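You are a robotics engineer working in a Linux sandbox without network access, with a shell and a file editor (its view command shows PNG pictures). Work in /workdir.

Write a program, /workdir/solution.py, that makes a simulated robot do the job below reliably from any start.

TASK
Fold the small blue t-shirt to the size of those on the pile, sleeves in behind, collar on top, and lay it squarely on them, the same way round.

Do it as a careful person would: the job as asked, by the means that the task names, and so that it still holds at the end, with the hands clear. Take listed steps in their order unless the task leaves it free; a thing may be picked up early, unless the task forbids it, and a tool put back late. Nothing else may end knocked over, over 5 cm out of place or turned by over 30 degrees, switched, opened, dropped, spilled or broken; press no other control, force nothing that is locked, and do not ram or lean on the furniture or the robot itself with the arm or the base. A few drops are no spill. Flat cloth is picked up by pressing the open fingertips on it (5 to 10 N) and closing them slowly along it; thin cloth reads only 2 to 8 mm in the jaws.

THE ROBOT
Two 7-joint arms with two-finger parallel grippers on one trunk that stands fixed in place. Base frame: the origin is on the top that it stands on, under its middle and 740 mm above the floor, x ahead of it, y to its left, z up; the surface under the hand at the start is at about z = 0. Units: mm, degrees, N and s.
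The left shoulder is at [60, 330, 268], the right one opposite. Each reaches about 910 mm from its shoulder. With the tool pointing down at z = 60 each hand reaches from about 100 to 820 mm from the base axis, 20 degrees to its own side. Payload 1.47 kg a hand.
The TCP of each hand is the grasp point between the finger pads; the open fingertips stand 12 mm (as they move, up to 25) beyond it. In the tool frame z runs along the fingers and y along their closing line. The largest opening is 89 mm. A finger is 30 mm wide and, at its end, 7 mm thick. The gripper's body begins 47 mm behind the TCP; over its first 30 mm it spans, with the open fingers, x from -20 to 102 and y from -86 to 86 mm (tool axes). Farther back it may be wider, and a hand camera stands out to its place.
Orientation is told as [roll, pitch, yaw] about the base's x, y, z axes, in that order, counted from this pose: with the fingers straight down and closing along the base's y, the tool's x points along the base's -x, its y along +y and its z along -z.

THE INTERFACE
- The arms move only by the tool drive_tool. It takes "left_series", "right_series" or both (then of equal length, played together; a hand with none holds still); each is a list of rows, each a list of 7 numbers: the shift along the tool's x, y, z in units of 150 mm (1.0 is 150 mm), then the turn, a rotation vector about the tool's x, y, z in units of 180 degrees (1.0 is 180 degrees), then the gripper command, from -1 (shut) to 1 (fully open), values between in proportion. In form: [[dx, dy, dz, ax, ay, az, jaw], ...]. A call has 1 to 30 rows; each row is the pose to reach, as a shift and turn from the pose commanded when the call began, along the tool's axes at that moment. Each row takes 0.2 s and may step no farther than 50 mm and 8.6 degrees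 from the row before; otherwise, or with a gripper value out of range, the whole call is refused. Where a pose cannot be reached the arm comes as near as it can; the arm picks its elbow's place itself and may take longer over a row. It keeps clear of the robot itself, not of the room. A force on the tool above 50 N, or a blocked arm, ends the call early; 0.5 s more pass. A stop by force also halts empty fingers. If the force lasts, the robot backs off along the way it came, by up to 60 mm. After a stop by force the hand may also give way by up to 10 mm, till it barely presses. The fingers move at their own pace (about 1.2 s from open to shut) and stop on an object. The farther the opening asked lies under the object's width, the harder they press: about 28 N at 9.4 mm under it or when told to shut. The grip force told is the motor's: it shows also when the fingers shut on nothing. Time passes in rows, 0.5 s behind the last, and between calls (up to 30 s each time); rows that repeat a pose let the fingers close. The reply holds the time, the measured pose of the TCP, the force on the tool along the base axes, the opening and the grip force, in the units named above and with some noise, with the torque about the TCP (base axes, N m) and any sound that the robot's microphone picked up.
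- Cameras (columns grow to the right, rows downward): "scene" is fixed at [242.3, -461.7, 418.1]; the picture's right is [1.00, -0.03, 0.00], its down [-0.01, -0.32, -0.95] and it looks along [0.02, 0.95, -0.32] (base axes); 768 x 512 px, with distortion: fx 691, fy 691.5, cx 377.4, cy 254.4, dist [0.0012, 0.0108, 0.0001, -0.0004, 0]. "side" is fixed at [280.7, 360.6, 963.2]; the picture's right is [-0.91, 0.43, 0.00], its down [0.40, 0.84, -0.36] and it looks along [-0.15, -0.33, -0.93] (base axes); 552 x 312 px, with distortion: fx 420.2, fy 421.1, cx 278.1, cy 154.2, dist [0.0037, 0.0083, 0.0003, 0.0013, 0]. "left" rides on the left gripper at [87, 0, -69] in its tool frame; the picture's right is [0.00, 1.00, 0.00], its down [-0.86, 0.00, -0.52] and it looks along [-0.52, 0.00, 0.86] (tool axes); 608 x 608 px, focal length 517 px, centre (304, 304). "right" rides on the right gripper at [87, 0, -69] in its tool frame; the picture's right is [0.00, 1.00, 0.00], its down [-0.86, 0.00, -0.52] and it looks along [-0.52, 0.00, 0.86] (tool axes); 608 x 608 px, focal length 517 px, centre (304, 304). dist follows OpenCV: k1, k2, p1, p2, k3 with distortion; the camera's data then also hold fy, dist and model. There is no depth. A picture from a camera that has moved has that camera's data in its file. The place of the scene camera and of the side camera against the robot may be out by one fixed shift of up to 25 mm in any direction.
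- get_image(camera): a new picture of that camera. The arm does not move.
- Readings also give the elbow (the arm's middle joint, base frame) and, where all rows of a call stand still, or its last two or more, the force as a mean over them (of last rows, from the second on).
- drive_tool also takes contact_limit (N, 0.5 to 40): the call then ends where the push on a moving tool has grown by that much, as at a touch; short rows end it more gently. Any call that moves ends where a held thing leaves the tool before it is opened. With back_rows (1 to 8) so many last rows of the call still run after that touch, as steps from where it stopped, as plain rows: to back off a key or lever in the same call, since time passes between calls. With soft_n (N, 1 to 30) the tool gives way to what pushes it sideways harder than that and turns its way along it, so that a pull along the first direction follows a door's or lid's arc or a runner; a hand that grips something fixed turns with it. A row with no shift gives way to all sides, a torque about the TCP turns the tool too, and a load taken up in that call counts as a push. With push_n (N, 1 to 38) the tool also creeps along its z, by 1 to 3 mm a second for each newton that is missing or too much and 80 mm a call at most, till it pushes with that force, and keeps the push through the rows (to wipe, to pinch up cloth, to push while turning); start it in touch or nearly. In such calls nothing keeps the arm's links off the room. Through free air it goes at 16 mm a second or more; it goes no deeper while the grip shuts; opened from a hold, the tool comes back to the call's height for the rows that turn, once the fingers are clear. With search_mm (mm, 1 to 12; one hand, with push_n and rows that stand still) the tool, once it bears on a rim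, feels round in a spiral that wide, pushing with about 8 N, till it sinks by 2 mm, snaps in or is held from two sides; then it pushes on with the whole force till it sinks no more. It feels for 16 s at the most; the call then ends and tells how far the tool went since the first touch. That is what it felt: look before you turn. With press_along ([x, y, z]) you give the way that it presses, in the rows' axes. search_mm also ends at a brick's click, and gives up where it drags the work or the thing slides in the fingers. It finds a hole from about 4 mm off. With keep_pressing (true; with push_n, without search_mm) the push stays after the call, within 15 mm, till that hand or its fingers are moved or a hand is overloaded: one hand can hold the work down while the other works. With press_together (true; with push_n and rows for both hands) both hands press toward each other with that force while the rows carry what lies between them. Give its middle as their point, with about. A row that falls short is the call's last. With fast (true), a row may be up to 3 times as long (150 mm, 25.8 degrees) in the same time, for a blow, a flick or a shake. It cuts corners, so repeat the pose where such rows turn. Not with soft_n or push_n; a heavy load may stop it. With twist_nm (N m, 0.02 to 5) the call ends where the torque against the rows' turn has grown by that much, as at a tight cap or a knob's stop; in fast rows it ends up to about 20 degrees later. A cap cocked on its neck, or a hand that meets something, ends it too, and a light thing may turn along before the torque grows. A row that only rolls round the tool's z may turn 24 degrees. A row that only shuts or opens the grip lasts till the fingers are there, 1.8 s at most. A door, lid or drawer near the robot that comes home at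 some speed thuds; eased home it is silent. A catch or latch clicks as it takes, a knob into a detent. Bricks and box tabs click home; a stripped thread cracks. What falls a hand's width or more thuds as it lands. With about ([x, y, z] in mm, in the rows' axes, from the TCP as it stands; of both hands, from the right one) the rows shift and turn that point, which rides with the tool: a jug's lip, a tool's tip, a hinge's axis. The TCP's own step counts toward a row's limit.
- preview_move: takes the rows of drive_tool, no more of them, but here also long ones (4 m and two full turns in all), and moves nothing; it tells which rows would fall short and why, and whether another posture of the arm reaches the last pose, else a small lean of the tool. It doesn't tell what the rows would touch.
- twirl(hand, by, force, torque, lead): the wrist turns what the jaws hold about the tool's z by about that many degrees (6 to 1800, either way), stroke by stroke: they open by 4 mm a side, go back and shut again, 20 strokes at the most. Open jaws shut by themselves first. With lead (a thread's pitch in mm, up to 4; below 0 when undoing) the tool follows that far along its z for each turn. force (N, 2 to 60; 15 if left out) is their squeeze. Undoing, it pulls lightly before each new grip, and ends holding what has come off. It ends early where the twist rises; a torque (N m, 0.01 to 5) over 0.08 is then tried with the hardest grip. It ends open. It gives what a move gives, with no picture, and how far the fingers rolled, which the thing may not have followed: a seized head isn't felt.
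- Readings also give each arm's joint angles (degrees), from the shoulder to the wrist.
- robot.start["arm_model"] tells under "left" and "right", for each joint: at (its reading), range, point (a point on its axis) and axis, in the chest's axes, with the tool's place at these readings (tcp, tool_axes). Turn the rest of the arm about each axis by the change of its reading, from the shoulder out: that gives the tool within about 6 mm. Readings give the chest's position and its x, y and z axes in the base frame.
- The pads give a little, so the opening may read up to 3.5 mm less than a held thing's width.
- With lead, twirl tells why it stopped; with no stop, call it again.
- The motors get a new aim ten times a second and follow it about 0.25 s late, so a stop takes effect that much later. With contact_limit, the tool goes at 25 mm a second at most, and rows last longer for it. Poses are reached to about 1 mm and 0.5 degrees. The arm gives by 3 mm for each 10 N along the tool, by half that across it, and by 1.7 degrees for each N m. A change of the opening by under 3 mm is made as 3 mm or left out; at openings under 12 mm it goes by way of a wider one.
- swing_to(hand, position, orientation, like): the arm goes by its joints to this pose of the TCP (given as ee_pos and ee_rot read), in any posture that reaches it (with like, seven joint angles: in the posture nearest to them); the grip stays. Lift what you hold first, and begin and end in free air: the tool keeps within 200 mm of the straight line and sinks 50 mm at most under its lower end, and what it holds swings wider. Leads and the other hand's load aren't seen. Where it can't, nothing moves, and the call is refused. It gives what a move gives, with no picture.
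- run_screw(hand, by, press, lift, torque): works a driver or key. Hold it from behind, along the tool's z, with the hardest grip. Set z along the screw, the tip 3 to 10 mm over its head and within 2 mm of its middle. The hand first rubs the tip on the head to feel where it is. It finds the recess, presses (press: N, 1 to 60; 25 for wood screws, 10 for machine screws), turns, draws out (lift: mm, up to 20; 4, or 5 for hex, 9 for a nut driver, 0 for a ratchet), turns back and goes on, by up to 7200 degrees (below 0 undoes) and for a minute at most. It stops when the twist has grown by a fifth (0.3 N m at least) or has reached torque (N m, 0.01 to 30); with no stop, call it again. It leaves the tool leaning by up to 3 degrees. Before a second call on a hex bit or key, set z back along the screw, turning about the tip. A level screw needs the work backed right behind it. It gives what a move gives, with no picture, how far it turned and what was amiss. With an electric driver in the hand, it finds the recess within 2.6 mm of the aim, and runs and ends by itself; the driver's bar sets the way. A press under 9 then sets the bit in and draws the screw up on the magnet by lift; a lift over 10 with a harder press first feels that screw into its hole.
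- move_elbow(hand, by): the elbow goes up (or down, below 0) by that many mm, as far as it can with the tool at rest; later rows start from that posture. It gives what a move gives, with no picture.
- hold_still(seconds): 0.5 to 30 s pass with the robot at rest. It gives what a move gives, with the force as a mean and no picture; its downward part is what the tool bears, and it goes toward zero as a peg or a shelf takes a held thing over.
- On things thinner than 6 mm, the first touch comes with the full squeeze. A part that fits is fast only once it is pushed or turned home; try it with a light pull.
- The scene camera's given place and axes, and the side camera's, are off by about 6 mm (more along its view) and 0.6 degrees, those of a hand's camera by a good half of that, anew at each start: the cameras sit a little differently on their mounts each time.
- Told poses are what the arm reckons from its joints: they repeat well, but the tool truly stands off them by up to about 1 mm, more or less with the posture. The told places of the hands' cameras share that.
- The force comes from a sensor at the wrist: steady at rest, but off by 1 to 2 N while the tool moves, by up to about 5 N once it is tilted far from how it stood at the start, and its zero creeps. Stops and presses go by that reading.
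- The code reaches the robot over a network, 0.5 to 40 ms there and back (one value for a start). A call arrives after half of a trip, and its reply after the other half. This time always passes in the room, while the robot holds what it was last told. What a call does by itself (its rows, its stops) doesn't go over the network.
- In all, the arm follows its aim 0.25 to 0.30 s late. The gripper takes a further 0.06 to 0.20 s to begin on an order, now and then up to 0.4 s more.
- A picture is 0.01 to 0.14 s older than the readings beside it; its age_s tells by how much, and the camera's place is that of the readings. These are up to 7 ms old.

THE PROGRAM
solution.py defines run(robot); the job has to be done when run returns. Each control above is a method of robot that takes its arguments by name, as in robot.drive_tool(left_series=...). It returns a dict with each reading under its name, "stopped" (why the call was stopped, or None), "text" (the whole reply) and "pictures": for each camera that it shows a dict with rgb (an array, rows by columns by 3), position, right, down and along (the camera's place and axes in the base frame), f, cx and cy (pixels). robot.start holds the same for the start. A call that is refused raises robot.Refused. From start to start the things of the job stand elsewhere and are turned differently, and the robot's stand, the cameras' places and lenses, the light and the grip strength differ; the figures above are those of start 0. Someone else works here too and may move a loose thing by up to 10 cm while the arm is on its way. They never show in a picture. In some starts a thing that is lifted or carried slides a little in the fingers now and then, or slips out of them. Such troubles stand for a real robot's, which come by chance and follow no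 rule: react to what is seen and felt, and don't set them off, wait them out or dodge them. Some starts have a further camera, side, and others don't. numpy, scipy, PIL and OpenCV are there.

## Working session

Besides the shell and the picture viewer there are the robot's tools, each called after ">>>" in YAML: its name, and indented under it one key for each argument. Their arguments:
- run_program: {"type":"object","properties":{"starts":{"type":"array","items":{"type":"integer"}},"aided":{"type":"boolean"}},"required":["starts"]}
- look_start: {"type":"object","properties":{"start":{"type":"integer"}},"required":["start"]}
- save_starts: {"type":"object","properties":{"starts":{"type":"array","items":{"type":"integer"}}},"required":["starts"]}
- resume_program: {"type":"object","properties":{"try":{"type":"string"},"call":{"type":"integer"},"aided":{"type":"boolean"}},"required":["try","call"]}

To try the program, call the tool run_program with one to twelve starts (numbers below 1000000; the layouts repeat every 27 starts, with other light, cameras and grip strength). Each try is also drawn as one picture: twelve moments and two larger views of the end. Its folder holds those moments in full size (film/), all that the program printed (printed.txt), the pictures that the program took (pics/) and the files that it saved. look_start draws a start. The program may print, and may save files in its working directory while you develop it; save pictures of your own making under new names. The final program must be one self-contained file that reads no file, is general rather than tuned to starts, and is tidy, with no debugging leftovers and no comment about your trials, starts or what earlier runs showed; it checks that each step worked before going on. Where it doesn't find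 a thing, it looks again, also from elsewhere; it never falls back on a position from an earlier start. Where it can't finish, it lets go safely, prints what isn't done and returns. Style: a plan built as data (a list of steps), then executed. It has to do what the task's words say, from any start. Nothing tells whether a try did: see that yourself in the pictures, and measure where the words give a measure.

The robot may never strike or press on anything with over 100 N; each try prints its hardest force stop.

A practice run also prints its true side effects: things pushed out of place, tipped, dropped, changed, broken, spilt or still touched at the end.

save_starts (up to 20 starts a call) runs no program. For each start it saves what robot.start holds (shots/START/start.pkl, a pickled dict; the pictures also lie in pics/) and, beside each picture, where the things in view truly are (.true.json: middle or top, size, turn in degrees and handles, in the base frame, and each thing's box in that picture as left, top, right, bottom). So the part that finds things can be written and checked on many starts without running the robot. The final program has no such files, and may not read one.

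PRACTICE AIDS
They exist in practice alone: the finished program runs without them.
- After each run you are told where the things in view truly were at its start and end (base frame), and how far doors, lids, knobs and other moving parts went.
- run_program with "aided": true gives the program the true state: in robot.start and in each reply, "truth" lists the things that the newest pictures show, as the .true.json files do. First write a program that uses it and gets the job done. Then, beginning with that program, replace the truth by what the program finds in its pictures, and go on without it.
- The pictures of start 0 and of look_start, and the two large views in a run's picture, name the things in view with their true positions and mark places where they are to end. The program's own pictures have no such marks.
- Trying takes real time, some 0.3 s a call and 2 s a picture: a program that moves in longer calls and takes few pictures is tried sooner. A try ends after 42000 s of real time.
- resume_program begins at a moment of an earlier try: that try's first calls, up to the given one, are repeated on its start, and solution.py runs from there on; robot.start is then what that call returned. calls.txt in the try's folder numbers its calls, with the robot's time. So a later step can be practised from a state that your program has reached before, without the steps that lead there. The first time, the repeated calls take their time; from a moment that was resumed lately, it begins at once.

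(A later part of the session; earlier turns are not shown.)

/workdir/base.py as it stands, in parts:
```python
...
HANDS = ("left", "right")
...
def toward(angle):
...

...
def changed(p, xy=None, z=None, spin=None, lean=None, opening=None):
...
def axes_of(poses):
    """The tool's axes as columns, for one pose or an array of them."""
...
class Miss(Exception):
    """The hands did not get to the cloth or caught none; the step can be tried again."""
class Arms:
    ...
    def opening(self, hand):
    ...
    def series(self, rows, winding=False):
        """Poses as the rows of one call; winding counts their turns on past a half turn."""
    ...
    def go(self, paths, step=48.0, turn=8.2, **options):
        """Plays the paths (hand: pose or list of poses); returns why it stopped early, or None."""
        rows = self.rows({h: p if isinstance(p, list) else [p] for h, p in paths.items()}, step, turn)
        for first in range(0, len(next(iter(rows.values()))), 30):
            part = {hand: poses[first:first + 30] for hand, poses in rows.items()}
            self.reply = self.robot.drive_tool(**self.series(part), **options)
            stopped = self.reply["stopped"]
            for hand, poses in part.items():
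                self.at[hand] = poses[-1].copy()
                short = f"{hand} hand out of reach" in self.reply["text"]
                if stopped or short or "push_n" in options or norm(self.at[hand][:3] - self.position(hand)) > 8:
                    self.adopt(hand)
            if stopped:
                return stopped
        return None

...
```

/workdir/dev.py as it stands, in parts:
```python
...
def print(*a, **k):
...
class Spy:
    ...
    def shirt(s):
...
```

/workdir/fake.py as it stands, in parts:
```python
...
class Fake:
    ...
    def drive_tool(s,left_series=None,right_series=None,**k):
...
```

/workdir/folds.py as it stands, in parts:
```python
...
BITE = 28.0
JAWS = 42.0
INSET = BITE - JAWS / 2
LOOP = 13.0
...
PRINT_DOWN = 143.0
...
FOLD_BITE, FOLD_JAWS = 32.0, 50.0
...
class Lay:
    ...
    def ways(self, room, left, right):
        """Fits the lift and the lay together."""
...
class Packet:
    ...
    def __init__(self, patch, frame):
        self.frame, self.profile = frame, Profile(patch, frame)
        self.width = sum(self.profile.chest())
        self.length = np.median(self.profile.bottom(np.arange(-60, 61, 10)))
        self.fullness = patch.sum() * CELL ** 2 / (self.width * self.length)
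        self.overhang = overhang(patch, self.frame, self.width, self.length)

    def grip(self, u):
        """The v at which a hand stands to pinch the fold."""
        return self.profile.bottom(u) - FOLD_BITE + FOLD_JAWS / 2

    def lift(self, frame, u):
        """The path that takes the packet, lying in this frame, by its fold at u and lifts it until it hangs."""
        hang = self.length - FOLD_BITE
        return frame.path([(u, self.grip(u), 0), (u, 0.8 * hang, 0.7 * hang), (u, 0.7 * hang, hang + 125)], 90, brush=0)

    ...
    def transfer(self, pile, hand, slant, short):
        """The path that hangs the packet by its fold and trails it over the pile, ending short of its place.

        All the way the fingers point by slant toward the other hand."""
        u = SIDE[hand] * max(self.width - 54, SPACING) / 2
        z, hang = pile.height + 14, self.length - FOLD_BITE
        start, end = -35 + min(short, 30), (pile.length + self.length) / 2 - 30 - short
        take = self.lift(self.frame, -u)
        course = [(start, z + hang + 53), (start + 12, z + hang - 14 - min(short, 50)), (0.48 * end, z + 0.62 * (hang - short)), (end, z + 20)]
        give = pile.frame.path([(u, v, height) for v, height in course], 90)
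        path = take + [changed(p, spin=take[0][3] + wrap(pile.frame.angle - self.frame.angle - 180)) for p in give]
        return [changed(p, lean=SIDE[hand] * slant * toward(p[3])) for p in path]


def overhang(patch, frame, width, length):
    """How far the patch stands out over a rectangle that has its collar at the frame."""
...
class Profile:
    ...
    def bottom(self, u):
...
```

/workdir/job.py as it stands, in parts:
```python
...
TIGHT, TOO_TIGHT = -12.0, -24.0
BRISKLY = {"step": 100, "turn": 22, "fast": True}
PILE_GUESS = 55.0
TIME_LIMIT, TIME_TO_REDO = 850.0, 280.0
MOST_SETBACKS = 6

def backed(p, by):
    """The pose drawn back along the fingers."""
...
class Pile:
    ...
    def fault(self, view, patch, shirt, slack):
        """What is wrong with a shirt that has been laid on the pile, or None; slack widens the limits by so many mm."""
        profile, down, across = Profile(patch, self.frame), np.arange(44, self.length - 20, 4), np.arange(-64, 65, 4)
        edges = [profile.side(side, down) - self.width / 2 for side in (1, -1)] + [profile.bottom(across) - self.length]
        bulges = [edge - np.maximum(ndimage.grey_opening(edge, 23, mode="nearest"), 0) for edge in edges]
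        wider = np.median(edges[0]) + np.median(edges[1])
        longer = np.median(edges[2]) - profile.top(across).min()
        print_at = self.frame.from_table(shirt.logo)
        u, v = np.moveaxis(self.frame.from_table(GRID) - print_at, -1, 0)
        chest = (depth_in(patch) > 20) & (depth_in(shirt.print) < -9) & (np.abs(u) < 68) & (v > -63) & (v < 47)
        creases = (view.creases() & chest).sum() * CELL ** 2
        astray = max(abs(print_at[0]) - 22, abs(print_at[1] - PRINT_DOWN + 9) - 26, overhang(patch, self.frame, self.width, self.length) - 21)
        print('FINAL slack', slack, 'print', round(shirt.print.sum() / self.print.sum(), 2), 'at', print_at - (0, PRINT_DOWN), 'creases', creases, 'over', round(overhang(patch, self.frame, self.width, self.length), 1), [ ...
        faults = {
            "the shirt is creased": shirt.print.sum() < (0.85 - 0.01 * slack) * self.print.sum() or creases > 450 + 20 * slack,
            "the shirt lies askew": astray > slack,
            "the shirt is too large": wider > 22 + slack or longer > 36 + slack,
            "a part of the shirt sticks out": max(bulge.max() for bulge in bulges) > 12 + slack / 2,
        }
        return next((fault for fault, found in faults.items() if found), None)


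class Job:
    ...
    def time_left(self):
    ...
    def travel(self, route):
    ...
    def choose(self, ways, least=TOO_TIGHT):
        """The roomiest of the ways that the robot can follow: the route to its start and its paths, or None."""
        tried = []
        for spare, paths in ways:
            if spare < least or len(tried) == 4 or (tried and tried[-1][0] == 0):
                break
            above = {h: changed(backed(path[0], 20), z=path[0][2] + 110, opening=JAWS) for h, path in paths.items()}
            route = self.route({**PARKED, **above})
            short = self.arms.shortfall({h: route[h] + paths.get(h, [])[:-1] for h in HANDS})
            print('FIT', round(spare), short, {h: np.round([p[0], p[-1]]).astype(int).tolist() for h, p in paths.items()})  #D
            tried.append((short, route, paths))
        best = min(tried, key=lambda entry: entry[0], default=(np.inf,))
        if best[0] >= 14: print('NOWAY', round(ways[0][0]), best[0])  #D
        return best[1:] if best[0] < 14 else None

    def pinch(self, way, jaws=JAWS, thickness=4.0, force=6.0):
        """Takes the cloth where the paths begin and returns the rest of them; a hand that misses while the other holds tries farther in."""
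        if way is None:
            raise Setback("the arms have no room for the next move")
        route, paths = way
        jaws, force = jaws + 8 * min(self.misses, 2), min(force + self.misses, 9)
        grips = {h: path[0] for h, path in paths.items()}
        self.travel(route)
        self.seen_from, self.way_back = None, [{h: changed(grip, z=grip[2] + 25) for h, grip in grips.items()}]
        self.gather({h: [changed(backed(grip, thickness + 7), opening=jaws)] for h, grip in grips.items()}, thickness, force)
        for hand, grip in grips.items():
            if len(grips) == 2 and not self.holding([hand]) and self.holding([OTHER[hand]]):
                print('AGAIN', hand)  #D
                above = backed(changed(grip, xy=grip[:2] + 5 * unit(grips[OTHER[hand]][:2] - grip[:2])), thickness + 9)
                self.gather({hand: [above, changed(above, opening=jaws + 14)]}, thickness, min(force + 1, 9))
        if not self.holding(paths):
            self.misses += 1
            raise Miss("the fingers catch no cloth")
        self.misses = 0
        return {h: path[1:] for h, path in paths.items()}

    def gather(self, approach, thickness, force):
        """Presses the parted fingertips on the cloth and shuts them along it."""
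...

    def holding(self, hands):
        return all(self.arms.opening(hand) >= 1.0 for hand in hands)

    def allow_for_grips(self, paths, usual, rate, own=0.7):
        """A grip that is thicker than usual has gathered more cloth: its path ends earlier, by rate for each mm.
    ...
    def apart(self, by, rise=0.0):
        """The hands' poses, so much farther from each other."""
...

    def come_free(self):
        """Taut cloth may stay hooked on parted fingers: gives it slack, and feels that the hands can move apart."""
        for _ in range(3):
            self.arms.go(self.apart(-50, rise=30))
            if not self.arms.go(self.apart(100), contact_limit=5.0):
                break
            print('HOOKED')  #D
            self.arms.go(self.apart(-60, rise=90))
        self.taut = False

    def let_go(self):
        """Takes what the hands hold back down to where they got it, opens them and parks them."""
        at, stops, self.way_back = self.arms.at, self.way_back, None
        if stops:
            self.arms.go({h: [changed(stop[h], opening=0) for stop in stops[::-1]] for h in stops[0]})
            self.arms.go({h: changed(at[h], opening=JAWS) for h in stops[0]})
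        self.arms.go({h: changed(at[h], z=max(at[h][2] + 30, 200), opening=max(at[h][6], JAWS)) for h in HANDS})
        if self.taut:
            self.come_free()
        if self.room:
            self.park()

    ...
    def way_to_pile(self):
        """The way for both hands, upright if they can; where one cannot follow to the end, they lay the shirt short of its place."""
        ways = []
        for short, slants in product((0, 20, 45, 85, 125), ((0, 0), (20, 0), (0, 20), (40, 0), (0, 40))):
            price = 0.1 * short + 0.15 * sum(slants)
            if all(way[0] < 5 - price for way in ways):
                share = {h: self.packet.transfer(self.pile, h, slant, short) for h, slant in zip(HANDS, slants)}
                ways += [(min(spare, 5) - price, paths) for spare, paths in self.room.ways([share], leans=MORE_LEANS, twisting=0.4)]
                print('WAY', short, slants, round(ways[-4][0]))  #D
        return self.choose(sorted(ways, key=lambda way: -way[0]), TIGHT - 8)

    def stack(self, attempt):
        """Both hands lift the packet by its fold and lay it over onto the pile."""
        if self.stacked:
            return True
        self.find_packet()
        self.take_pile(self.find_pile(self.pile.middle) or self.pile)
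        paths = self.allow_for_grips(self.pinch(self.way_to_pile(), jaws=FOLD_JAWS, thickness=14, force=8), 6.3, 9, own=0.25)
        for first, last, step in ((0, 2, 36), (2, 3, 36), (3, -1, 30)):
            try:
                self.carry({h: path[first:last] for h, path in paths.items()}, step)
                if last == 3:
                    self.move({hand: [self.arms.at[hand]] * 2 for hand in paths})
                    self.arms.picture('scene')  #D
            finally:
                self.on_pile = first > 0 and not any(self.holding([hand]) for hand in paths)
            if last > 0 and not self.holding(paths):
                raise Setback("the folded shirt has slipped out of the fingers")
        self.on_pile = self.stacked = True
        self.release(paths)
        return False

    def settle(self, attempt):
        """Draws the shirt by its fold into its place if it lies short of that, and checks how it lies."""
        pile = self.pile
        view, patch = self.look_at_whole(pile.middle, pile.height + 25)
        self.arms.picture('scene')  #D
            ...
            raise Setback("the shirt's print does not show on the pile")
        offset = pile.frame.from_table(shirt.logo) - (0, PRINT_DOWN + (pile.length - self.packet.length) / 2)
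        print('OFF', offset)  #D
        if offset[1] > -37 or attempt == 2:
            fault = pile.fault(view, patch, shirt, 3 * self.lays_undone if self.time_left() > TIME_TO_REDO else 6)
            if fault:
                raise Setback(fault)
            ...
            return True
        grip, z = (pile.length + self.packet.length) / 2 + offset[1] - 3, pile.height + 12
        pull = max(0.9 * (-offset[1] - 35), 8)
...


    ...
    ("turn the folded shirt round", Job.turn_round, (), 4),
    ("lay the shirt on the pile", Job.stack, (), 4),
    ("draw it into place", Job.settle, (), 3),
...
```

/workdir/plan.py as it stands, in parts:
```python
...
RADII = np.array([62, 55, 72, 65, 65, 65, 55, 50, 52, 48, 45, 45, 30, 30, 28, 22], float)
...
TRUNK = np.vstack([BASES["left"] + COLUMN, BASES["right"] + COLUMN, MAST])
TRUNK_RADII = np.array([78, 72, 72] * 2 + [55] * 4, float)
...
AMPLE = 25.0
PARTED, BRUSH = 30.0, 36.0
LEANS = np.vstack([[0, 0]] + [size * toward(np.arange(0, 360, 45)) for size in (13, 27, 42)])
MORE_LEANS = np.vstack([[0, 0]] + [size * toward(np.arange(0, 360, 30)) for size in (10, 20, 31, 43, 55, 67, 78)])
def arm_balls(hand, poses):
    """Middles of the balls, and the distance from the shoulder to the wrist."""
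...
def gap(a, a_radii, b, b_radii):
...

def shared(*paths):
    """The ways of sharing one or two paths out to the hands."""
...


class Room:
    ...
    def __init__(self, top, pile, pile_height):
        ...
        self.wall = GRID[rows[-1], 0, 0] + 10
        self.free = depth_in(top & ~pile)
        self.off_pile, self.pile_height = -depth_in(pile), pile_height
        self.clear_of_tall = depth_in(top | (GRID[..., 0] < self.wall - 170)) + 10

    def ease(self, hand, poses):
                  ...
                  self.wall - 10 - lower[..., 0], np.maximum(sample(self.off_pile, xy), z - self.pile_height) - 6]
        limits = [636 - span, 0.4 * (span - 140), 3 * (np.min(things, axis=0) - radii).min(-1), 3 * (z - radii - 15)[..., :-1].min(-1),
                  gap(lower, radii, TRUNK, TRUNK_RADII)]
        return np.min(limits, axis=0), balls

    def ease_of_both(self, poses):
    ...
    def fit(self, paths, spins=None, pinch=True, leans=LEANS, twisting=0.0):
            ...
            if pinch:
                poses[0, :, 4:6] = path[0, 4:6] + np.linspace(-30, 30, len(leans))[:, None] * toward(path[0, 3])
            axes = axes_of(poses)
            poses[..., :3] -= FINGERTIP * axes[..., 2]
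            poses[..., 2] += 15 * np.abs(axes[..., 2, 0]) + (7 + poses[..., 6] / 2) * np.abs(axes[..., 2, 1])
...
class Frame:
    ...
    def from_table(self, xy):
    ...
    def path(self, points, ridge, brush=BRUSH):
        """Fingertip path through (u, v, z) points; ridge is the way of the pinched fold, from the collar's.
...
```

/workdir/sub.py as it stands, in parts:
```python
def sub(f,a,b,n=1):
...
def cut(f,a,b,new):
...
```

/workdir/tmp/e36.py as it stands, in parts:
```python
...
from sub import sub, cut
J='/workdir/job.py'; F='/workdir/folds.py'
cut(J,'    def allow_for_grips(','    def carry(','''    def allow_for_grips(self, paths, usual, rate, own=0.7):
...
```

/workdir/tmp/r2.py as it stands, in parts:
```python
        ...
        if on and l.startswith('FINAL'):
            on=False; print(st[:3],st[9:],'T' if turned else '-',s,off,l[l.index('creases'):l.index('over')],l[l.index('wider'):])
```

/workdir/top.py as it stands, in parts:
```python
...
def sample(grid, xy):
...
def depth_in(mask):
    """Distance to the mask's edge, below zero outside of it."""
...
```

```bash
cd /workdir && sed -i "s/l\[l.index('wider'):\]/l[l.find('over'):]/" tmp/r2.py && python3 tmp/r2.py | cut -c1-290 | sed 's/  */ /g'
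```

```text
020 110 T l z34.3 [ -0 39 111] Fz 7.7 o5.1 g24.7 | r z35.9 [ -0 10 111] Fz 7.6 o5.1 g24.8 bottom 213 217 217 219 219 219 217 217 213.r z93.4 [ -0 -12 112] Fz 7.8 o6.6 g15.3 bottom 213 217 217 219 219 219 217 217 213. OFF 6 4 creases 436 over 18.6 [(3, 17), (-5, 5), (13, 19)]
020 112 T l z34.7 [ 0 -20 -109] Fz 6.6 o6.8 g28.2 | r z34.5 [ 0 -0 71] Fz 7.5 o6.8 g27.9 bottom 213 215 213 209 209 213 213 211 211.r z93.5 [ -1 -12 76] Fz 8.7 o6.8 g17.5 bottom 213 215 213 209 209 213 213 211 211. OFF 13 0 creases 116 over 16.5 [(0, 18), (-2, 8), (12, 14)]
020 113 T l z33.4 [ 0 -13 -122] Fz 8.2 o3.2 g28.2 | r z33.2 [ 0 15 -122] Fz 7.1 o5.6 g27.6 bottom 213 221 227 233 233 231 229 227 227. OFF 24 -15 creases 376 over 21.6 [(14, 22), (-6, -4), (-2, 2)]
020 117 T l z33.3 [ 0 0 -116] Fz 7.8 o6.8 g23.5 | r z31.9 [ 0 -0 64] Fz 7.1 o4.3 g23.9 bottom 215 217 217 219 223 223 221 219 195. OFF 17 6 creases 244 over 16.5 [(9, 17), (1, 5), (3, 5)]
020 118 T l z34.7 [ -0 -1 -88] Fz 7.7 o8.7 g23.2 | r z33.5 [ -0 -0 92] Fz 7.6 o7.1 g21.1 bottom 201 209 211 217 217 219 217 217 213.r z95.7 [ 0 -12 90] Fz 8.1 o7.1 g24.6 bottom 201 209 211 217 217 219 217 217 213. OFF 9 16 creases 80 over 27.6 [(1, 9), (11, 19), (24, 28)]
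020 119 T l z36.7 [-0 -13 -115] Fz 7.7 o5.5 g22.0 | r z34.9 [ 0 12 65] Fz 7.4 o4.7 g21.6 bottom 219 219 223 225 225 221 223 223 147.l z94.5 [ -0 -12 90] Fz 9.0 o8.6 g21.7 bottom 219 219 223 225 225 221 223 223 147. OFF -1 13 creases 172 over 32.0 [(-1, 9), (5, 9), (23, 33)]
020 121 T l z34.8 [ 0 -0 -78] Fz 7.4 o6.8 g27.9 | r z33.2 [ -0 -0 102] Fz 7.9 o7.1 g22.1 bottom 217 217 219 219 223 221 217 215 213. OFF -1 6 creases 312 over 26.4 [(9, 13), (21, 27), (5, 9)]
020 128 T l z33.4 [ 0 -14 -127] Fz 8.1 o6.5 g25.7 | r z35.0 [ 0 12 -126] Fz 7.3 o6.1 g25.7 bottom 203 207 207 207 213 211 211 209 199. OFF 13 -10 creases 156 over 17.7 [(9, 19), (-7, -3), (2, 10)]
020 133 T l z30.1 [ 0 20 123] Fz 6.4 o6.0 g22.2 | r z34.9 [ -0 0 123] Fz 7.8 o5.2 g21.8 bottom 217 221 221 223 227 227 225 225 221. OFF 21 4 creases 12 over 19.5 [(6, 12), (12, 16), (13, 21)]
021 135 T l z33.7 [ -0 -0 72] Fz 7.5 o4.4 g27.6 | r z34.1 [ -0 -16 72] Fz 7.4 o6.1 g27.8 bottom 207 209 213 217 223 221 217 213 211. OFF [ 3.9 -12.1] creases 32.0 over 16.5 [(12, 18), (4, 8), (-4, 0)] bulges [6, 2, 0]
021 136 T l z34.1 [ 0 0 112] Fz 8.3 o5.3 g27.8 | r z34.6 [ -0 -23 112] Fz 7.7 o6.5 g28.0 bottom 209 209 213 215 219 219 215 213 211. OFF [-14.5 -7.2] creases 416.0 over 10.5 [(-1, 1), (1, 13), (3, 7)] bulges [1, 4, 6]
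021 137 T l z33.7 [ 0 20 111] Fz 7.4 o5.7 g23.1 | r z32.8 [ -0 -7 111] Fz 7.7 o6.0 g22.7 bottom 207 211 213 213 219 221 221 219 215.r z96.3 [ -0 -12 111] Fz 8.4 o5.7 g15.7 bottom 207 211 213 213 219 221 221 219 215. OFF [-2.4 -8.7] creases 24.0 over 12.3 [(4, 6), (-4, 2), (3, 7)] bu
021 138 T l z35.6 [ 0 -2 -103] Fz 5.8 o4.8 g27.6 | r z34.0 [ -0 -0 77] Fz 6.7 o4.4 g28.0 bottom 215 221 221 219 221 221 221 223 183. OFF [ -1.9 -11.3] creases 84.0 over 17.3 [(4, 18), (0, 12), (-8, -2)] bulges [10, 6, -2]
021 139 T l z34.9 [ 0 0 -114] Fz 8.0 o6.5 g27.9 | r z33.1 [ -0 -0 66] Fz 6.9 o6.5 g27.8 bottom 221 219 221 221 221 219 215 209 207. OFF [-11.2 -28.7] creases 8.0 over 14.0 [(-4, 4), (2, 12), (-8, -6)] bulges [4, 6, -6]
021 140 T l z35.7 [ 0 -21 -122] Fz 7.4 o7.2 g28.4 | r z33.1 [ 0 0 -122] Fz 8.0 o7.6 g27.9 bottom 213 213 213 217 219 219 213 213 211. OFF [3.5 3. ] creases 48.0 over 21.6 [(7, 15), (17, 23), (8, 14)] bulges [6, 8, 10]
021 141 T l z35.3 [ 0 0 -78] Fz 8.6 o8.0 g21.9 | r z35.7 [ -0 -2 103] Fz 7.9 o5.6 g25.0 bottom 197 203 205 211 215 215 215 217 199. OFF [ 14.5 -10.4] creases 0.0 over 16.2 [(0, 4), (-6, -2), (10, 18)] bulges [4, -2, 12]
021 142 T l z35.1 [ 0 0 -114] Fz 8.0 o7.9 g22.8 | r z33.7 [ 0 -0 66] Fz 6.9 o6.3 g23.3 bottom 215 217 221 221 223 223 221 219 215. OFF [-2.8 14.1] creases 164.0 over 12.1 [(3, 9), (3, 7), (12, 14)] bulges [8, 2, 2]
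021 143 T l z33.9 [ -0 -0 -110] Fz 7.7 o8.0 g27.9 | r z33.3 [ -0 -0 70] Fz 7.1 o6.4 g28.5 bottom 229 233 235 239 241 239 235 233 231. OFF [22.4 4.8] creases 4.0 over 24.9 [(12, 18), (-8, -6), (22, 26)] bulges [6, -6, 6]
021 144 T l z35.4 [ 0 -0 -111] Fz 7.9 o6.8 g27.3 | r z35.6 [ 0 -4 69] Fz 8.6 o8.5 g28.3 bottom 233 235 233 233 233 231 229 227 225. OFF [ 0.8 42.2] creases 0.0 over 16.5 [(-1, 1), (1, 7), (12, 18)] bulges [1, 7, 4]
021 144 T l z33.9 [ 0 1 -118] Fz 7.6 o7.2 g27.6 | r z35.8 [ -0 -8 62] Fz 7.0 o6.0 g28.5 bottom 219 223 223 227 231 229 231 231 231. OFF [ 2.4 19.4] creases 204.0 over 17.1 [(4, 18), (-4, 4), (4, 4)] bulges [10, 4, 2]
021 145 - l z31.5 [ 0 20 87] Fz 6.5 o2.0 g26.7 | r z35.6 [ 0 -0 87] Fz 8.2 o5.2 g27.3 bottom 219 221 221 223 225 225 225 225 227.r z92.5 [ -0 -12 91] Fz 9.8 o6.0 g6.0 bottom 219 221 221 223 225 225 225 225 227. OFF [-33.5 -25.6] creases 48.0 over 29.1 [(9, 17), (15, 27), (-8, -6
021 146 - l z32.3 [ -0 0 -96] Fz 7.2 o4.3 g27.7 | r z35.8 [ 0 -12 85] Fz 7.7 o6.2 g28.5 bottom 211 211 209 209 209 207 201 195 193. OFF [-39.9 -33. ] creases 172.0 over 19.4 [(12, 20), (10, 14), (-5, -5)] bulges [12, 6, -5]
022 147 T l z33.1 [ 0 0 105] Fz 7.9 o7.2 g25.0 | r z33.5 [ 0 -18 105] Fz 7.6 o6.0 g25.1 bottom 217 217 221 223 227 225 223 221 219. OFF [ 11.7 -33.5] creases 8.0 over 16.5 [(5, 11), (3, 11), (-7, -7)] wider 8 longer 10 bulges [4, 6, -7]
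022 147 - l z33.8 [ -0 -0 96] Fz 8.1 o8.0 g24.8 | r z34.7 [ -0 -22 97] Fz 7.1 o8.0 g17.4 bottom 203 207 209 213 213 213 209 207 207. OFF [ 15.6 -28.8] creases 140.0 over 12.1 [(11, 13), (-5, 1), (-6, -4)] wider 6 longer 3 bulges [2, 1, -4]
022 148 T l z33.4 [ -0 0 -99] Fz 7.7 o7.1 g28.4 | r z33.9 [ -0 -11 82] Fz 7.1 o8.0 g28.1 bottom 211 213 215 217 219 219 217 217 213. OFF [ 5.2 -11.1] creases 264.0 over 16.4 [(5, 17), (-1, 7), (-7, -5)] wider 4 longer 6 bulges [8, 6, -5]
022 149 T l z34.4 [ -0 0 111] Fz 8.5 o7.8 g24.9 | r z32.5 [ 0 -27 111] Fz 6.7 o5.5 g25.3 bottom 211 211 213 217 217 217 215 213 209. OFF [ -5.9 -15.3] creases 44.0 over 13.0 [(-2, 10), (-2, 4), (-1, 5)] wider -5 longer 14 bulges [8, 4, 5]
022 151 T l z33.5 [ -0 -0 -69] Fz 8.1 o6.5 g21.2 | r z33.9 [ -0 -0 110] Fz 7.4 o5.7 g21.2 bottom 231 231 229 227 227 229 227 229 227. OFF [ 4.2 17.4] creases 144.0 over 18.4 [(-1, 1), (7, 19), (1, 5)] wider 6 longer 12 bulges [1, 8, 2]
022 152 T l z35.1 [ 0 -0 -81] Fz 8.0 o7.2 g28.0 | r z32.8 [ -0 -0 100] Fz 7.7 o6.0 g28.0 bottom 221 221 219 217 221 219 219 221 219. OFF [-0.8 -8.1] creases 0.0 over 25.0 [(1, 3), (14, 23), (-4, -2)] wider 14 longer 7 bulges [2, 6, -2]
022 152 T l z34.1 [ 0 -1 -87] Fz 7.9 o6.9 g28.3 | r z33.6 [ -0 0 93] Fz 8.1 o7.2 g27.8 bottom 211 213 213 215 215 217 215 213 211. OFF [ -4. -24.8] creases 196.0 over 18.2 [(-3, 5), (-3, 1), (-6, -6)] wider -6 longer 15 bulges [4, 0, -6]
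022 153 T l z34.2 [ 0 0 123] Fz 7.7 o7.2 g27.7 | r z35.4 [ -0 -27 123] Fz 6.8 o6.5 g27.6 bottom 209 211 211 211 209 209 209 209 207. OFF [-14.9 -20.5] creases 64.0 over 10.8 [(-3, 7), (-1, 5), (-3, -1)] wider -4 longer 10 bulges [4, 4, -1]
022 154 T l z36.0 [ 0 -0 -86] Fz 7.5 o6.8 g27.7 | r z33.2 [ -0 0 95] Fz 6.4 o7.2 g28.0 bottom 185 207 209 213 215 211 209 209 207. OFF [ 2.7 -6.5] creases 0.0 over 16.2 [(6, 16), (-2, 4), (2, 4)] wider 5 longer 9 bulges [6, 4, 4]
022 155 T l z32.5 [ 0 -21 -132] Fz 7.9 o5.6 g28.1 | r z35.1 [ 0 0 -132] Fz 7.3 o6.0 g28.1 bottom 213 215 217 221 223 223 219 217 217. OFF [10.1 -7.3] creases 12.0 over 31.2 [(18, 32), (-6, 4), (3, 5)] wider 11 longer 16 bulges [6, 4, 2]
022 155 T l z32.2 [ 0 -18 -128] Fz 6.8 o3.6 g27.8 | r z34.8 [ 0 0 -128] Fz 8.8 o6.4 g28.2 bottom 211 211 213 213 215 215 213 213 211. OFF [ 1.3 -27.4] creases 0.0 over 23.5 [(12, 24), (6, 12), (-5, -3)] wider 17 longer 6 bulges [8, 4, -3]
022 156 T l z34.7 [ -0 0 116] Fz 7.8 o6.7 g28.0 | r z32.9 [ 0 -25 115] Fz 7.8 o6.5 g27.8 bottom 207 209 211 207 209 209 207 209 207. OFF [ 1.3 -23.7] creases 24.0 over 16.6 [(-2, 2), (-2, 2), (-9, -7)] wider -4 longer 10 bulges [2, 2, -7]
022 157 T l z34.3 [ 0 0 104] Fz 7.6 o7.7 g28.4 | r z32.2 [ -0 -24 105] Fz 7.0 o5.3 g28.0 bottom 209 211 213 213 217 215 213 213 211. OFF [ -6.2 -12.7] creases 180.0 over 26.5 [(-6, -4), (8, 26), (-7, -5)] wider 3 longer -2 bulges [-4, 16, -5]
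022 157 - l z35.4 [ -0 0 84] Fz 8.5 o5.5 g28.0 | r z36.0 [ 0 -26 84] Fz 7.2 o5.5 g28.0 bottom 201 205 207 209 211 209 209 209 209. OFF [-13.9 -32.4] creases 12.0 over 24.5 [(0, 6), (14, 26), (-5, -5)] wider 15 longer 6 bulges [6, 6, -5]
022 158 T l z34.5 [ 0 0 -102] Fz 7.4 o6.0 g27.9 | r z33.5 [ 0 -4 78] Fz 6.7 o6.0 g28.3 bottom 215 219 223 227 229 225 221 221 217. OFF [ 1.3 -11.2] creases 16.0 over 17.4 [(12, 14), (4, 16), (6, 6)] wider 16 longer 25 bulges [4, 14, 2]
022 158 - l z33.8 [ 0 0 -80] Fz 8.1 o7.5 g20.9 | r z33.4 [ -0 -0 99] Fz 7.2 o7.5 g27.6 bottom 209 209 211 211 213 211 209 209 207. OFF [ -7.2 -22.1] creases 36.0 over 20.2 [(16, 18), (4, 8), (-5, -5)] wider 20 longer 10 bulges [6, 4, -5]
023 159 T l z33.0 [ -0 1 100] Fz 8.0 o3.3 g25.8 | r z34.1 [ -0 -17 100] Fz 6.6 o5.1 g25.9 bottom 217 217 217 215 221 221 217 217 215. OFF [0.8 3.6] creases 16.0 over 23.7 [(18, 24), (14, 20), (10, 20)] wider 32 longer 9 bulges [2, 2, 4]
023 159 - l z34.2 [ -0 0 90] Fz 8.1 o6.9 g26.2 | r z34.1 [ -0 -20 90] Fz 6.8 o6.3 g26.0 bottom 219 219 221 223 223 221 219 219 219. OFF [-3.3 6.1] creases 0.0 over 17.8 [(4, 6), (8, 18), (7, 9)] wider 12 longer 6 bulges [2, 6, 4]
023 160 T l z34.2 [ 0 24 108] Fz 6.8 o6.8 g27.7 | r z34.8 [ -0 -2 108] Fz 7.7 o5.9 g28.0 bottom 213 215 217 221 225 223 221 219 217. OFF [-1.5 -3.9] creases 0.0 over 21.1 [(6, 12), (-4, 2), (18, 22)] wider 2 longer 33 bulges [6, 2, 4]
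023 160 T l z35.2 [ 0 20 117] Fz 7.5 o5.6 g28.0 | r z35.9 [ 0 -4 117] Fz 7.1 o5.6 g28.0 bottom 225 225 225 231 233 231 225 221 219. OFF [-7.3 -5.8] creases 96.0 over 27.0 [(2, 6), (0, 2), (17, 29)] wider 2 longer 24 bulges [4, 2, 8]
023 160 T l z35.4 [ 0 28 118] Fz 8.1 o6.5 g27.7 | r z34.6 [ -0 0 118] Fz 6.6 o5.6 g27.9 bottom 217 217 221 223 223 221 219 217 215. OFF [-10. 2.3] creases 84.0 over 22.9 [(-2, 10), (2, 14), (22, 24)] wider 0 longer 21 bulges [10, 12, 4]
023 161 T l z34.0 [ 0 -0 -82] Fz 7.4 o7.2 g28.0 | r z35.0 [ -0 -0 98] Fz 7.2 o7.2 g27.8 bottom 209 209 211 213 215 213 213 211 209. OFF [2.4 1.2] creases 8.0 over 7.6 [(1, 9), (3, 7), (3, 7)] wider 3 longer 4 bulges [6, 4, 4]
023 162 - l z33.0 [ 0 -1 80] Fz 8.2 o7.7 g17.1 | r z34.8 [ 0 -22 80] Fz 7.1 o7.7 g25.3 bottom 209 211 209 211 213 211 211 209 209. OFF [ 5.5 -18.9] creases 32.0 over 17.4 [(13, 19), (-1, 1), (-5, -5)] wider 11 longer 8 bulges [6, 1, -5]
023 163 T l z34.5 [ 0 0 109] Fz 7.2 o6.1 g24.0 | r z34.0 [ 0 -19 109] Fz 7.8 o6.8 g23.9 bottom 211 211 217 221 223 223 219 217 217. OFF [13.3 -5.7] creases 0.0 over 27.2 [(21, 27), (-7, -5), (0, 2)] wider 15 longer 13 bulges [4, -5, 2]
023 163 - l z35.8 [ 0 0 104] Fz 7.7 o8.4 g24.4 | r z35.7 [ 0 -26 104] Fz 6.8 o6.5 g24.2 bottom 209 211 211 211 211 211 211 211 207. OFF [ -2.7 -30.2] creases 0.0 over 18.7 [(9, 19), (-5, -1), (-6, -4)] wider 5 longer 9 bulges [6, -1, -4]
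023 164 T l z31.1 [ -0 40 109] Fz 7.4 o4.1 g27.7 | r z33.0 [ -0 -0 109] Fz 7.9 o6.1 g28.1 bottom 215 219 221 223 229 229 227 223 221. OFF [ 7.7 -36.9] creases 64.0 over 19.1 [(11, 21), (-1, 3), (-7, -5)] wider 9 longer 14 bulges [8, 3, -5]
023 164 - l z30.7 [ 0 40 87] Fz 6.9 o5.2 g27.8 | r z34.5 [ 0 -0 88] Fz 7.9 o6.7 g27.9 bottom 209 209 213 213 211 211 211 213 213.r z93.6 [ 0 -12 111] Fz 8.3 o7.2 g23.6 bottom 209 209 213 213 211 211 211 213 213. OFF [19.7 -5.1] creases 444.0 over 22.4 [(14, 24), (-2, 10), (-6, 4
023 165 T l z37.8 [ 0 16 -109] Fz 7.9 o5.1 g27.6 | r z28.4 [ 0 -16 71] Fz 7.0 o3.9 g28.0 bottom 209 211 215 213 215 217 213 209 153. OFF [24.6 -5.7] creases 232.0 over 24.7 [(13, 25), (-3, 13), (6, 10)] wider 11 longer 25 bulges [8, 6, 4]
023 165 - l z35.1 [ -0 0 -79] Fz 7.1 o6.3 g27.9 | r z33.8 [ 0 -0 101] Fz 6.6 o3.9 g28.7 bottom 217 217 219 221 223 221 217 217 217. OFF [14.4 16. ] creases 8.0 over 22.7 [(15, 17), (16, 25), (13, 15)] wider 31 longer 10 bulges [2, 4, 2]
023 165 T l z35.9 [ 0 0 -105] Fz 7.1 o6.0 g27.7 | r z33.7 [ 0 -0 74] Fz 7.0 o5.1 g28.2 bottom 209 209 209 207 209 209 213 211 209. OFF [ 20.8 -25.3] creases 8.0 over 24.6 [(15, 21), (15, 27), (-1, 3)] wider 30 longer 10 bulges [6, 14, 3]
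023 166 T l z35.8 [-0 -10 -106] Fz 7.2 o6.5 g28.0 | r z34.3 [ -0 0 74] Fz 7.1 o6.8 g28.0 bottom 207 209 211 207 209 209 209 211 209. OFF [ -5.9 -33.1] creases 0.0 over 25.1 [(-6, 2), (4, 26), (-7, -5)] wider -2 longer 14 bulges [2, 14, -5]
023 166 T l z34.8 [ -0 -0 -108] Fz 7.8 o4.9 g28.3 | r z34.6 [ 0 -0 73] Fz 7.6 o6.5 g28.4 bottom 205 213 215 215 217 215 211 209 209.r z93.8 [ -0 -11 76] Fz 9.2 o6.5 g14.8 bottom 205 213 215 215 217 215 211 209 209. OFF [-13.4 0.7] creases 440.0 over 10.1 [(4, 12), (6, 6), (0, 4)]
023 549 T l z34.4 [ 0 0 -116] Fz 7.1 o7.0 g20.5 | r z35.3 [ -0 -0 64] Fz 8.5 o9.2 g27.8 bottom 217 217 219 221 223 221 217 213 211. OFF [ -5.1 -31.1] creases 176.0 over 14.8 [(2, 12), (4, 8), (-2, 0)] wider 5 longer 13 bulges [6, 2, 0]
023 555 T l z33.7 [ 0 -0 -103] Fz 8.5 o7.7 g19.7 | r z33.8 [ -0 0 77] Fz 8.0 o5.9 g22.0 bottom 211 215 217 221 227 223 217 211 207. OFF [ -3.3 -12.4] creases 264.0 over 19.5 [(9, 15), (15, 21), (3, 7)] wider 25 longer 16 bulges [8, 6, 5]
023 555 T l z33.2 [ 0 -0 -97] Fz 8.8 o8.0 g22.1 | r z33.5 [ 0 -0 84] Fz 7.0 o7.3 g22.3 bottom 203 207 207 207 209 209 209 205 201. OFF [ 2.5 -12.3] creases 300.0 over 13.2 [(7, 15), (-3, 3), (-3, 1)] wider 4 longer 4 bulges [6, 3, 1]
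023 560 T l z34.8 [ 0 -20 -126] Fz 7.7 o6.4 g27.6 | r z33.6 [ 0 1 -126] Fz 7.3 o8.0 g28.5 bottom 213 215 219 223 225 225 221 219 215. OFF [ 3.6 -3.3] creases 92.0 over 15.7 [(8, 16), (-2, 4), (4, 8)] wider 7 longer 17 bulges [4, 4, 4]
023 582 T l z34.0 [ 0 -28 -102] Fz 7.9 o8.4 g21.1 | r z33.0 [ -0 0 -102] Fz 7.4 o7.6 g23.1 bottom 219 221 221 223 227 225 221 219 217. OFF [10.2 2. ] creases 16.0 over 20.8 [(8, 11), (-6, 3), (19, 21)] wider 2 longer 32 bulges [2, 3, 4]
```

```bash
cd /workdir && cat > tmp/e37.py <<'E'
import sys; sys.path.insert(0,'/workdir')
from sub import *
# a refused call ends the move instead of the step
sub('base.py','''            self.reply = self.robot.drive_tool(**self.series(part), **options)
''','''            try:
                self.reply = self.robot.drive_tool(**self.series(part), **options)
            except self.robot.Refused as refusal:
                return str(refusal)
''')
# parted fingers keep clear of things
sub('plan.py','''        self.free = depth_in(top & ~pile)
''','''        self.on_top, self.free = depth_in(top), depth_in(top & ~pile)
''')
sub('plan.py','''        limits = [636 - span, 0.4 * (span - 140), 3 * (np.min(things, axis=0) - radii).min(-1), 3 * (z - radii - 15)[..., :-1].min(-1),
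                  gap(lower, radii, TRUNK, TRUNK_RADII)]
''','''        fingers = poses[..., None, :3] + (poses[..., 6, None, None] / 2 + 7) * axes_of(poses)[..., None, :, 1] * [[1], [-1]]
        beside = np.maximum(sample(self.on_top, fingers[..., :2]), fingers[..., 2] - 65) - 13
        limits = [636 - span, 0.4 * (span - 140), 3 * (np.min(things, axis=0) - radii).min(-1), 3 * beside.min(-1),
                  3 * (z - radii - 15)[..., :-1].min(-1), gap(lower, radii, TRUNK, TRUNK_RADII)]
''')
sub('plan.py','''                poses[0, :, 4:6] = path[0, 4:6] + np.linspace(-30, 30, len(leans))[:, None] * toward(path[0, 3])
''','''                poses[0, :, 4:6] = path[0, 4:6] + np.linspace(-30, 30, len(leans))[:, None] * toward(path[0, 3])
                poses[0, :, 6] = JAWS
''')
sub('plan.py','PARTED, BRUSH = 30.0, 36.0','JAWS, PARTED, BRUSH = 42.0, 30.0, 36.0')
sub('folds.py','JAWS = 42.0\nINSET','INSET')
sub('plan.py','''def shared(*paths):''','''def arms_apart(poses):
    """The room between the two arms."""
    left, right = (arm_balls(hand, poses[hand])[0] for hand in HANDS)
    return gap(left, RADII, right, RADII)


def shared(*paths):''')
sub('job.py','''        grips = {h: path[0] for h, path in paths.items()}
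        self.travel(route)
        self.seen_from, self.way_back = None, [{h: changed(grip, z=grip[2] + 25) for h, grip in grips.items()}]
        self.gather({h: [changed(backed(grip, thickness + 7), opening=jaws)] for h, grip in grips.items()}, thickness, force)
''','''        grips = {h: changed(path[0], opening=0) for h, path in paths.items()}
        self.travel(route)
        self.seen_from = None
        self.gather({h: [changed(backed(grip, thickness + 7), opening=jaws)] for h, grip in grips.items()}, thickness, force)
        self.way_back = [{h: changed(grip, z=self.arms.at[h][2] + 8) for h, grip in grips.items()}]
''')
sub('job.py','''    def pinch(self, way, jaws=JAWS, thickness=4.0, force=6.0):
        """Takes the cloth where the paths begin and returns the rest of them; a hand that misses while the other holds tries farther in."""
''','''    def pinch(self, way, jaws=JAWS, thickness=4.0, force=6.0, least=ONE_LAYER):
        """Takes at least so many mm of cloth where the paths begin, and returns the rest of them.

        A hand that misses while the other holds tries again farther in."""
''')
sub('job.py','''        if not self.holding(paths):
            self.misses += 1
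            raise Miss("the fingers catch no cloth")
''','''        if not self.holding(paths, least):
            self.misses += 1
            raise Miss("the fingers catch too little cloth")
''')
sub('job.py','''    def holding(self, hands):
        return all(self.arms.opening(hand) >= 1.0 for hand in hands)
''','''    def holding(self, hands, least=ONE_LAYER):
        return all(self.arms.opening(hand) >= least for hand in hands)
''')
sub('job.py','PILE_GUESS = 55.0\n','PILE_GUESS = 55.0\nONE_LAYER, MOST_LAYERS, ALL_LAYERS = 1.0, 4.4, 5.25\n')
cut('job.py','    def come_free(self):','    def let_go(self):','''    def come_free(self):
        """Taut cloth may stay hooked on parted fingers: gives it what slack there is room for, and feels that the hands can part."""
        for rise in (30, 90, 90):
            closer = [self.apart(-by, rise) for by in (50, 35, 20)]
            roomy = [poses for poses in closer if arms_apart(poses) > 15 and self.room.ease_of_both(poses) > 0]
            self.arms.go((roomy + [self.apart(0, rise)])[0], contact_limit=4.0)
            if not self.arms.go(self.apart(100 if roomy else 60), contact_limit=5.0):
                break
            print('HOOKED')  #D
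        self.taut = False

''')
# the lay onto the pile
sub('folds.py','''        self.overhang = overhang(patch, self.frame, self.width, self.length)
''','''        self.overhang = overhang(patch, self.frame, self.width, self.length)
        self.bite = FOLD_BITE
''')
sub('folds.py','return self.profile.bottom(u) - FOLD_BITE + FOLD_JAWS / 2','return self.profile.bottom(u) - self.bite + FOLD_JAWS / 2')
sub('folds.py','''        hang = self.length - FOLD_BITE
        return frame''','''        hang = self.length - self.bite
        return frame''')
sub('folds.py','''        z, hang = pile.height + 14, self.length - FOLD_BITE
        start, end = -35 + min(short, 30), (pile.length + self.length) / 2 - 30 - short
''','''        length = (self.length + 2 * pile.length) / 3
        z, hang = pile.height + 14, length - self.bite
        start, end = -35 + min(short, 30), (pile.length + length) / 2 + 2 - self.bite - short
''')
cut('job.py','        ways = []\n        for short, slants','    def stack(self, attempt):','''        ways = []
        for short, slants in product((0, 15, 30, 50, 85, 125), ((0, 0), (20, 0), (0, 20), (40, 0), (0, 40))):
            price = 0.6 * short + 0.15 * sum(slants)
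            if all(way[0] < 5 - price for way in ways) or len(ways) < 3:
                share = {h: self.packet.transfer(self.pile, h, slant, short) for h, slant in zip(HANDS, slants)}
                fits = self.room.ways([share], leans=MORE_LEANS, twisting=0.4)
                ways += [(min(spare, 5) - price, paths) for spare, paths in fits if spare > TIGHT - 3]
                print('WAY', short, slants, round(fits[0][0] - price))  #D
        return self.choose(sorted(ways, key=lambda way: -way[0]), -np.inf)

''')
sub('job.py','''        """Both hands lift the packet by its fold and lay it over onto the pile."""
''','''        """Both hands lift the packet by its fold and lay it over onto the pile; layers that they do not hold would unfold."""
''')
sub('job.py','''        paths = self.allow_for_grips(self.pinch(self.way_to_pile(), jaws=FOLD_JAWS, thickness=14, force=8), 6.3, 9, own=0.25)
''','''        self.packet.bite += 4 * min(self.misses, 2)
        least = (ALL_LAYERS, MOST_LAYERS, ONE_LAYER)[min(attempt, 2)]
        paths = self.pinch(self.way_to_pile(), jaws=FOLD_JAWS, thickness=14, force=8, least=least)
        paths = self.allow_for_grips(paths, 7.1, 5.3, own=0.4)
''')
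sub('job.py','("lay the shirt on the pile", Job.stack, (), 4)','("lay the shirt on the pile", Job.stack, (), 6)')
sub('job.py','''offset = pile.frame.from_table(shirt.logo) - (0, PRINT_DOWN + (pile.length - self.packet.length) / 2)''','''offset = pile.frame.from_table(shirt.logo) - (0, PRINT_DOWN)''')
sub('job.py','''(pile.length + self.packet.length) / 2 + offset[1] - 3,''','''self.packet.length + offset[1] - 3,''')
sub('job.py','''        astray = max(abs(print_at[0]) - 22, abs(print_at[1] - PRINT_DOWN + 9) - 26, overhang(patch, self.frame, self.width, self.length) - 21)
''','''        beyond = overhang(patch, self.frame, self.width, self.length)
        astray = max(abs(print_at[0]) - 22, abs(print_at[1] - PRINT_DOWN + 9) - 28, beyond - 24)
''')
sub('job.py','3 * self.lays_undone if self.time_left() > TIME_TO_REDO else 6','2 * self.lays_undone if self.time_left() > TIME_TO_REDO else 4')
sub('job.py',"print('NOWAY', round(ways[0][0]), best[0])","print('NOWAY', ways and round(ways[0][0]), best[0])")
E
python3 tmp/e37.py && ./mk.sh base.py top.py plan.py folds.py job.py var.py && (python3 tmp/t5.py 0 4 15 > tmp/o1.txt 2>&1 & python3 tmp/t5.py 2 9 10 > tmp/o2.txt 2>&1; wait; cat tmp/o1.txt tmp/o2.txt); grep -h '^WAY' tmp/log{2,4,10}.txt | tr '\n' ';'; head -30 runs/023_start161/calls.txt | cut -c1-200; ls runs/023_start161/pics | head
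```

```text
0 cpu 91 sim 156 F:-14 L:-14.3 F:-14 L:-13.3 N:-91 N:-93 N:-91 N:-93 F:14 F:22 F:6 F:-4 F:18 F:5 F:5 F:5 F:slack ['SITE [615.5 275.3] -5 [ -5.9 -10.3  -2.5  25. ]']
4 cpu 54 sim 146 F:10 L:11.15 F:10 L:11.25 F:21 F:25 F:22 F:25 F:-14 F:-14 F:-13 F:slack ['SITE [ 608.1 -118.9] -16 [18.5 16.8 23.1 25. ]']
15 cpu 82 sim 146 F:-4 L:-6.64 F:-4 L:-6.73 F:-3 F:11 F:-5 F:22 F:5 F:5 F:5 F:slack ['SITE [492.3 152.3] 16 [  4.4 -10.3  11.3  -3.4]']
2 cpu 65 sim 152 F:9 L:10.02 F:9 L:11.25 F:25 F:25 F:22 F:23 F:-22 F:-19 F:-19 F:slack ['SITE [ 617.6 -140.2] -18 [17.  16.7 25.  25. ]']
9 cpu 83 sim 163 F:2 L:5.648 F:5 L:7.75 N:-108 N:-110 N:-108 N:-110 F:17 F:18 F:25 F:25 F:-6 F:22 F:5 F:5 F:5 F:slack ['SITE [623.8 259.8] -9 [12.6  1.5  0.  21. ]']
10 cpu 59 sim 148 F:11 L:11.25 F:11 L:11.25 F:22 F:25 F:22 F:25 F:-12 F:-12 F:-9 F:slack ['SITE [ 606.6 -118.8] -15 [19.2 16.7 22.7 25. ]']
WAY 0 (0, 0) -31;WAY 0 (20, 0) -33;WAY 0 (0, 20) -34;WAY 0 (40, 0) -33;WAY 0 (0, 40) -37;WAY 15 (0, 0) -27;WAY 15 (20, 0) -40;WAY 15 (0, 20) -30;WAY 15 (40, 0) -28;WAY 15 (0, 40) -33;WAY 30 (0, 0) -29;WAY 30 (20, 0) -47;WAY 30 (0, 20) -32;WAY 30 (40, 0) -22;WAY 30 (0, 40) -35;WAY 0 (0, 0) -28;WAY 0 (20, 0) -33;WAY 0 (0, 20) -31;WAY 0 (40, 0) -29;WAY 0 (0, 40) -34;WAY 15 (0, 0) -23;WAY 15 (20, 0) -39;WAY 15 (0, 20) -26;WAY 15 (40, 0) -24;WAY 15 (0, 40) -29;WAY 30 (0, 0) -28;WAY 30 (20, 0) -45;WAY 30 (0, 20) -31;WAY 30 (40, 0) -19;WAY 30 (0, 40) -34;WAY 0 (0, 0) -24;WAY 0 (20, 0) -32;WAY 0 (0, 20) -27;WAY 0 (40, 0) -25;WAY 0 (0, 40) -30;WAY 15 (0, 0) -21;WAY 15 (20, 0) -39;WAY 15 (0, 20) -24;WAY 15 (40, 0) -20;WAY 15 (0, 40) -27;WAY 30 (0, 0) -28;WAY 30 (20, 0) -42;WAY 30 (0, 20) -31;WAY 30 (40, 0) -19;WAY 0 (0, 0) -15;WAY 0 (20, 0) -15;WAY 0 (0, 20) -18;WAY 0 (40, 0) -15;WAY 0 (0, 40) -21;WAY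 15 (0, 0) -14;WAY 15 (20, 0) -15;WAY 15 (0, 20) -17;WAY 15 (40, 0) -15;WAY 15 (0, 40) -20;WAY 30 (0, 0) -14;WAY 0 (0, 0) -14;WAY 0 (20, 0) -15;WAY 0 (0, 20) -17;WAY 0 (40, 0) -15;WAY 0 (0, 40) -20;WAY 15 (0, 0) -14;WAY 15 (20, 0) -15;WAY 15 (0, 20) -17;WAY 15 (40, 0) -14;WAY 15 (0, 40) -20;WAY 30 (0, 0) -14;WAY 0 (0, 0) -14;WAY 0 (20, 0) -15;WAY 0 (0, 20) -17;WAY 0 (40, 0) -14;WAY 0 (0, 40) -20;WAY 15 (0, 0) -14;WAY 15 (20, 0) -15;WAY 15 (0, 20) -17;WAY 15 (40, 0) -14;WAY 15 (0, 40) -20;WAY 30 (0, 0) -13;WAY 0 (0, 0) -17;WAY 0 (20, 0) -12;WAY 0 (0, 20) -20;WAY 0 (40, 0) -20;WAY 0 (0, 40) -23;WAY 15 (0, 0) -17;WAY 15 (20, 0) -15;WAY 15 (0, 20) -19;WAY 15 (40, 0) -15;WAY 15 (0, 40) -22;WAY 0 (0, 0) -15;WAY 0 (20, 0) -12;WAY 0 (0, 20) -18;WAY 0 (40, 0) -17;WAY 0 (0, 40) -21;WAY 15 (0, 0) -18;WAY 15 (20, 0) -12;WAY 15 (0, 20) -19;WAY 15 (40, 0) -14;WAY 15 (0, 40) -22;WAY 0 (0, 0) -12;WAY 0 (20, 0) -10;WAY 0 (0, 20) -15;WAY 0 (40, 0) -13;WAY 0 (0, 40) -18;WAY 15 (0, 0) -18;WAY 15 (20, 0) -9;WAY 15 (0, 20) -21;1 2.6 s drive_tool
2 2.6 s get_image
3 2.7 s get_image
4 4.4 s drive_tool
5 4.4 s get_image
6 4.7 s preview_move
7 6.8 s drive_tool
8 6.9 s get_image
9 7.0 s preview_move
10 8.2 s drive_tool
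11 8.2 s get_image
12 8.4 s preview_move
13 10.5 s drive_tool
14 10.5 s get_image
15 40.5 s preview_move
16 40.6 s preview_move
17 42.2 s drive_tool
18 43.3 s drive_tool
19 49.7 s drive_tool
20 53.2 s drive_tool
21 55.1 s drive_tool
22 59.7 s drive_tool
23 62.2 s drive_tool
24 63.0 s drive_tool
25 65.5 s drive_tool
26 65.5 s preview_move
27 67.2 s drive_tool
28 67.3 s preview_move
29 69.5 s drive_tool
30 69.5 s get_image
000_left.json
000_left.png
000_right.json
000_right.png
000_scene.json
000_scene.png
000_side.json
000_side.png
002_left.json
002_left.png
```

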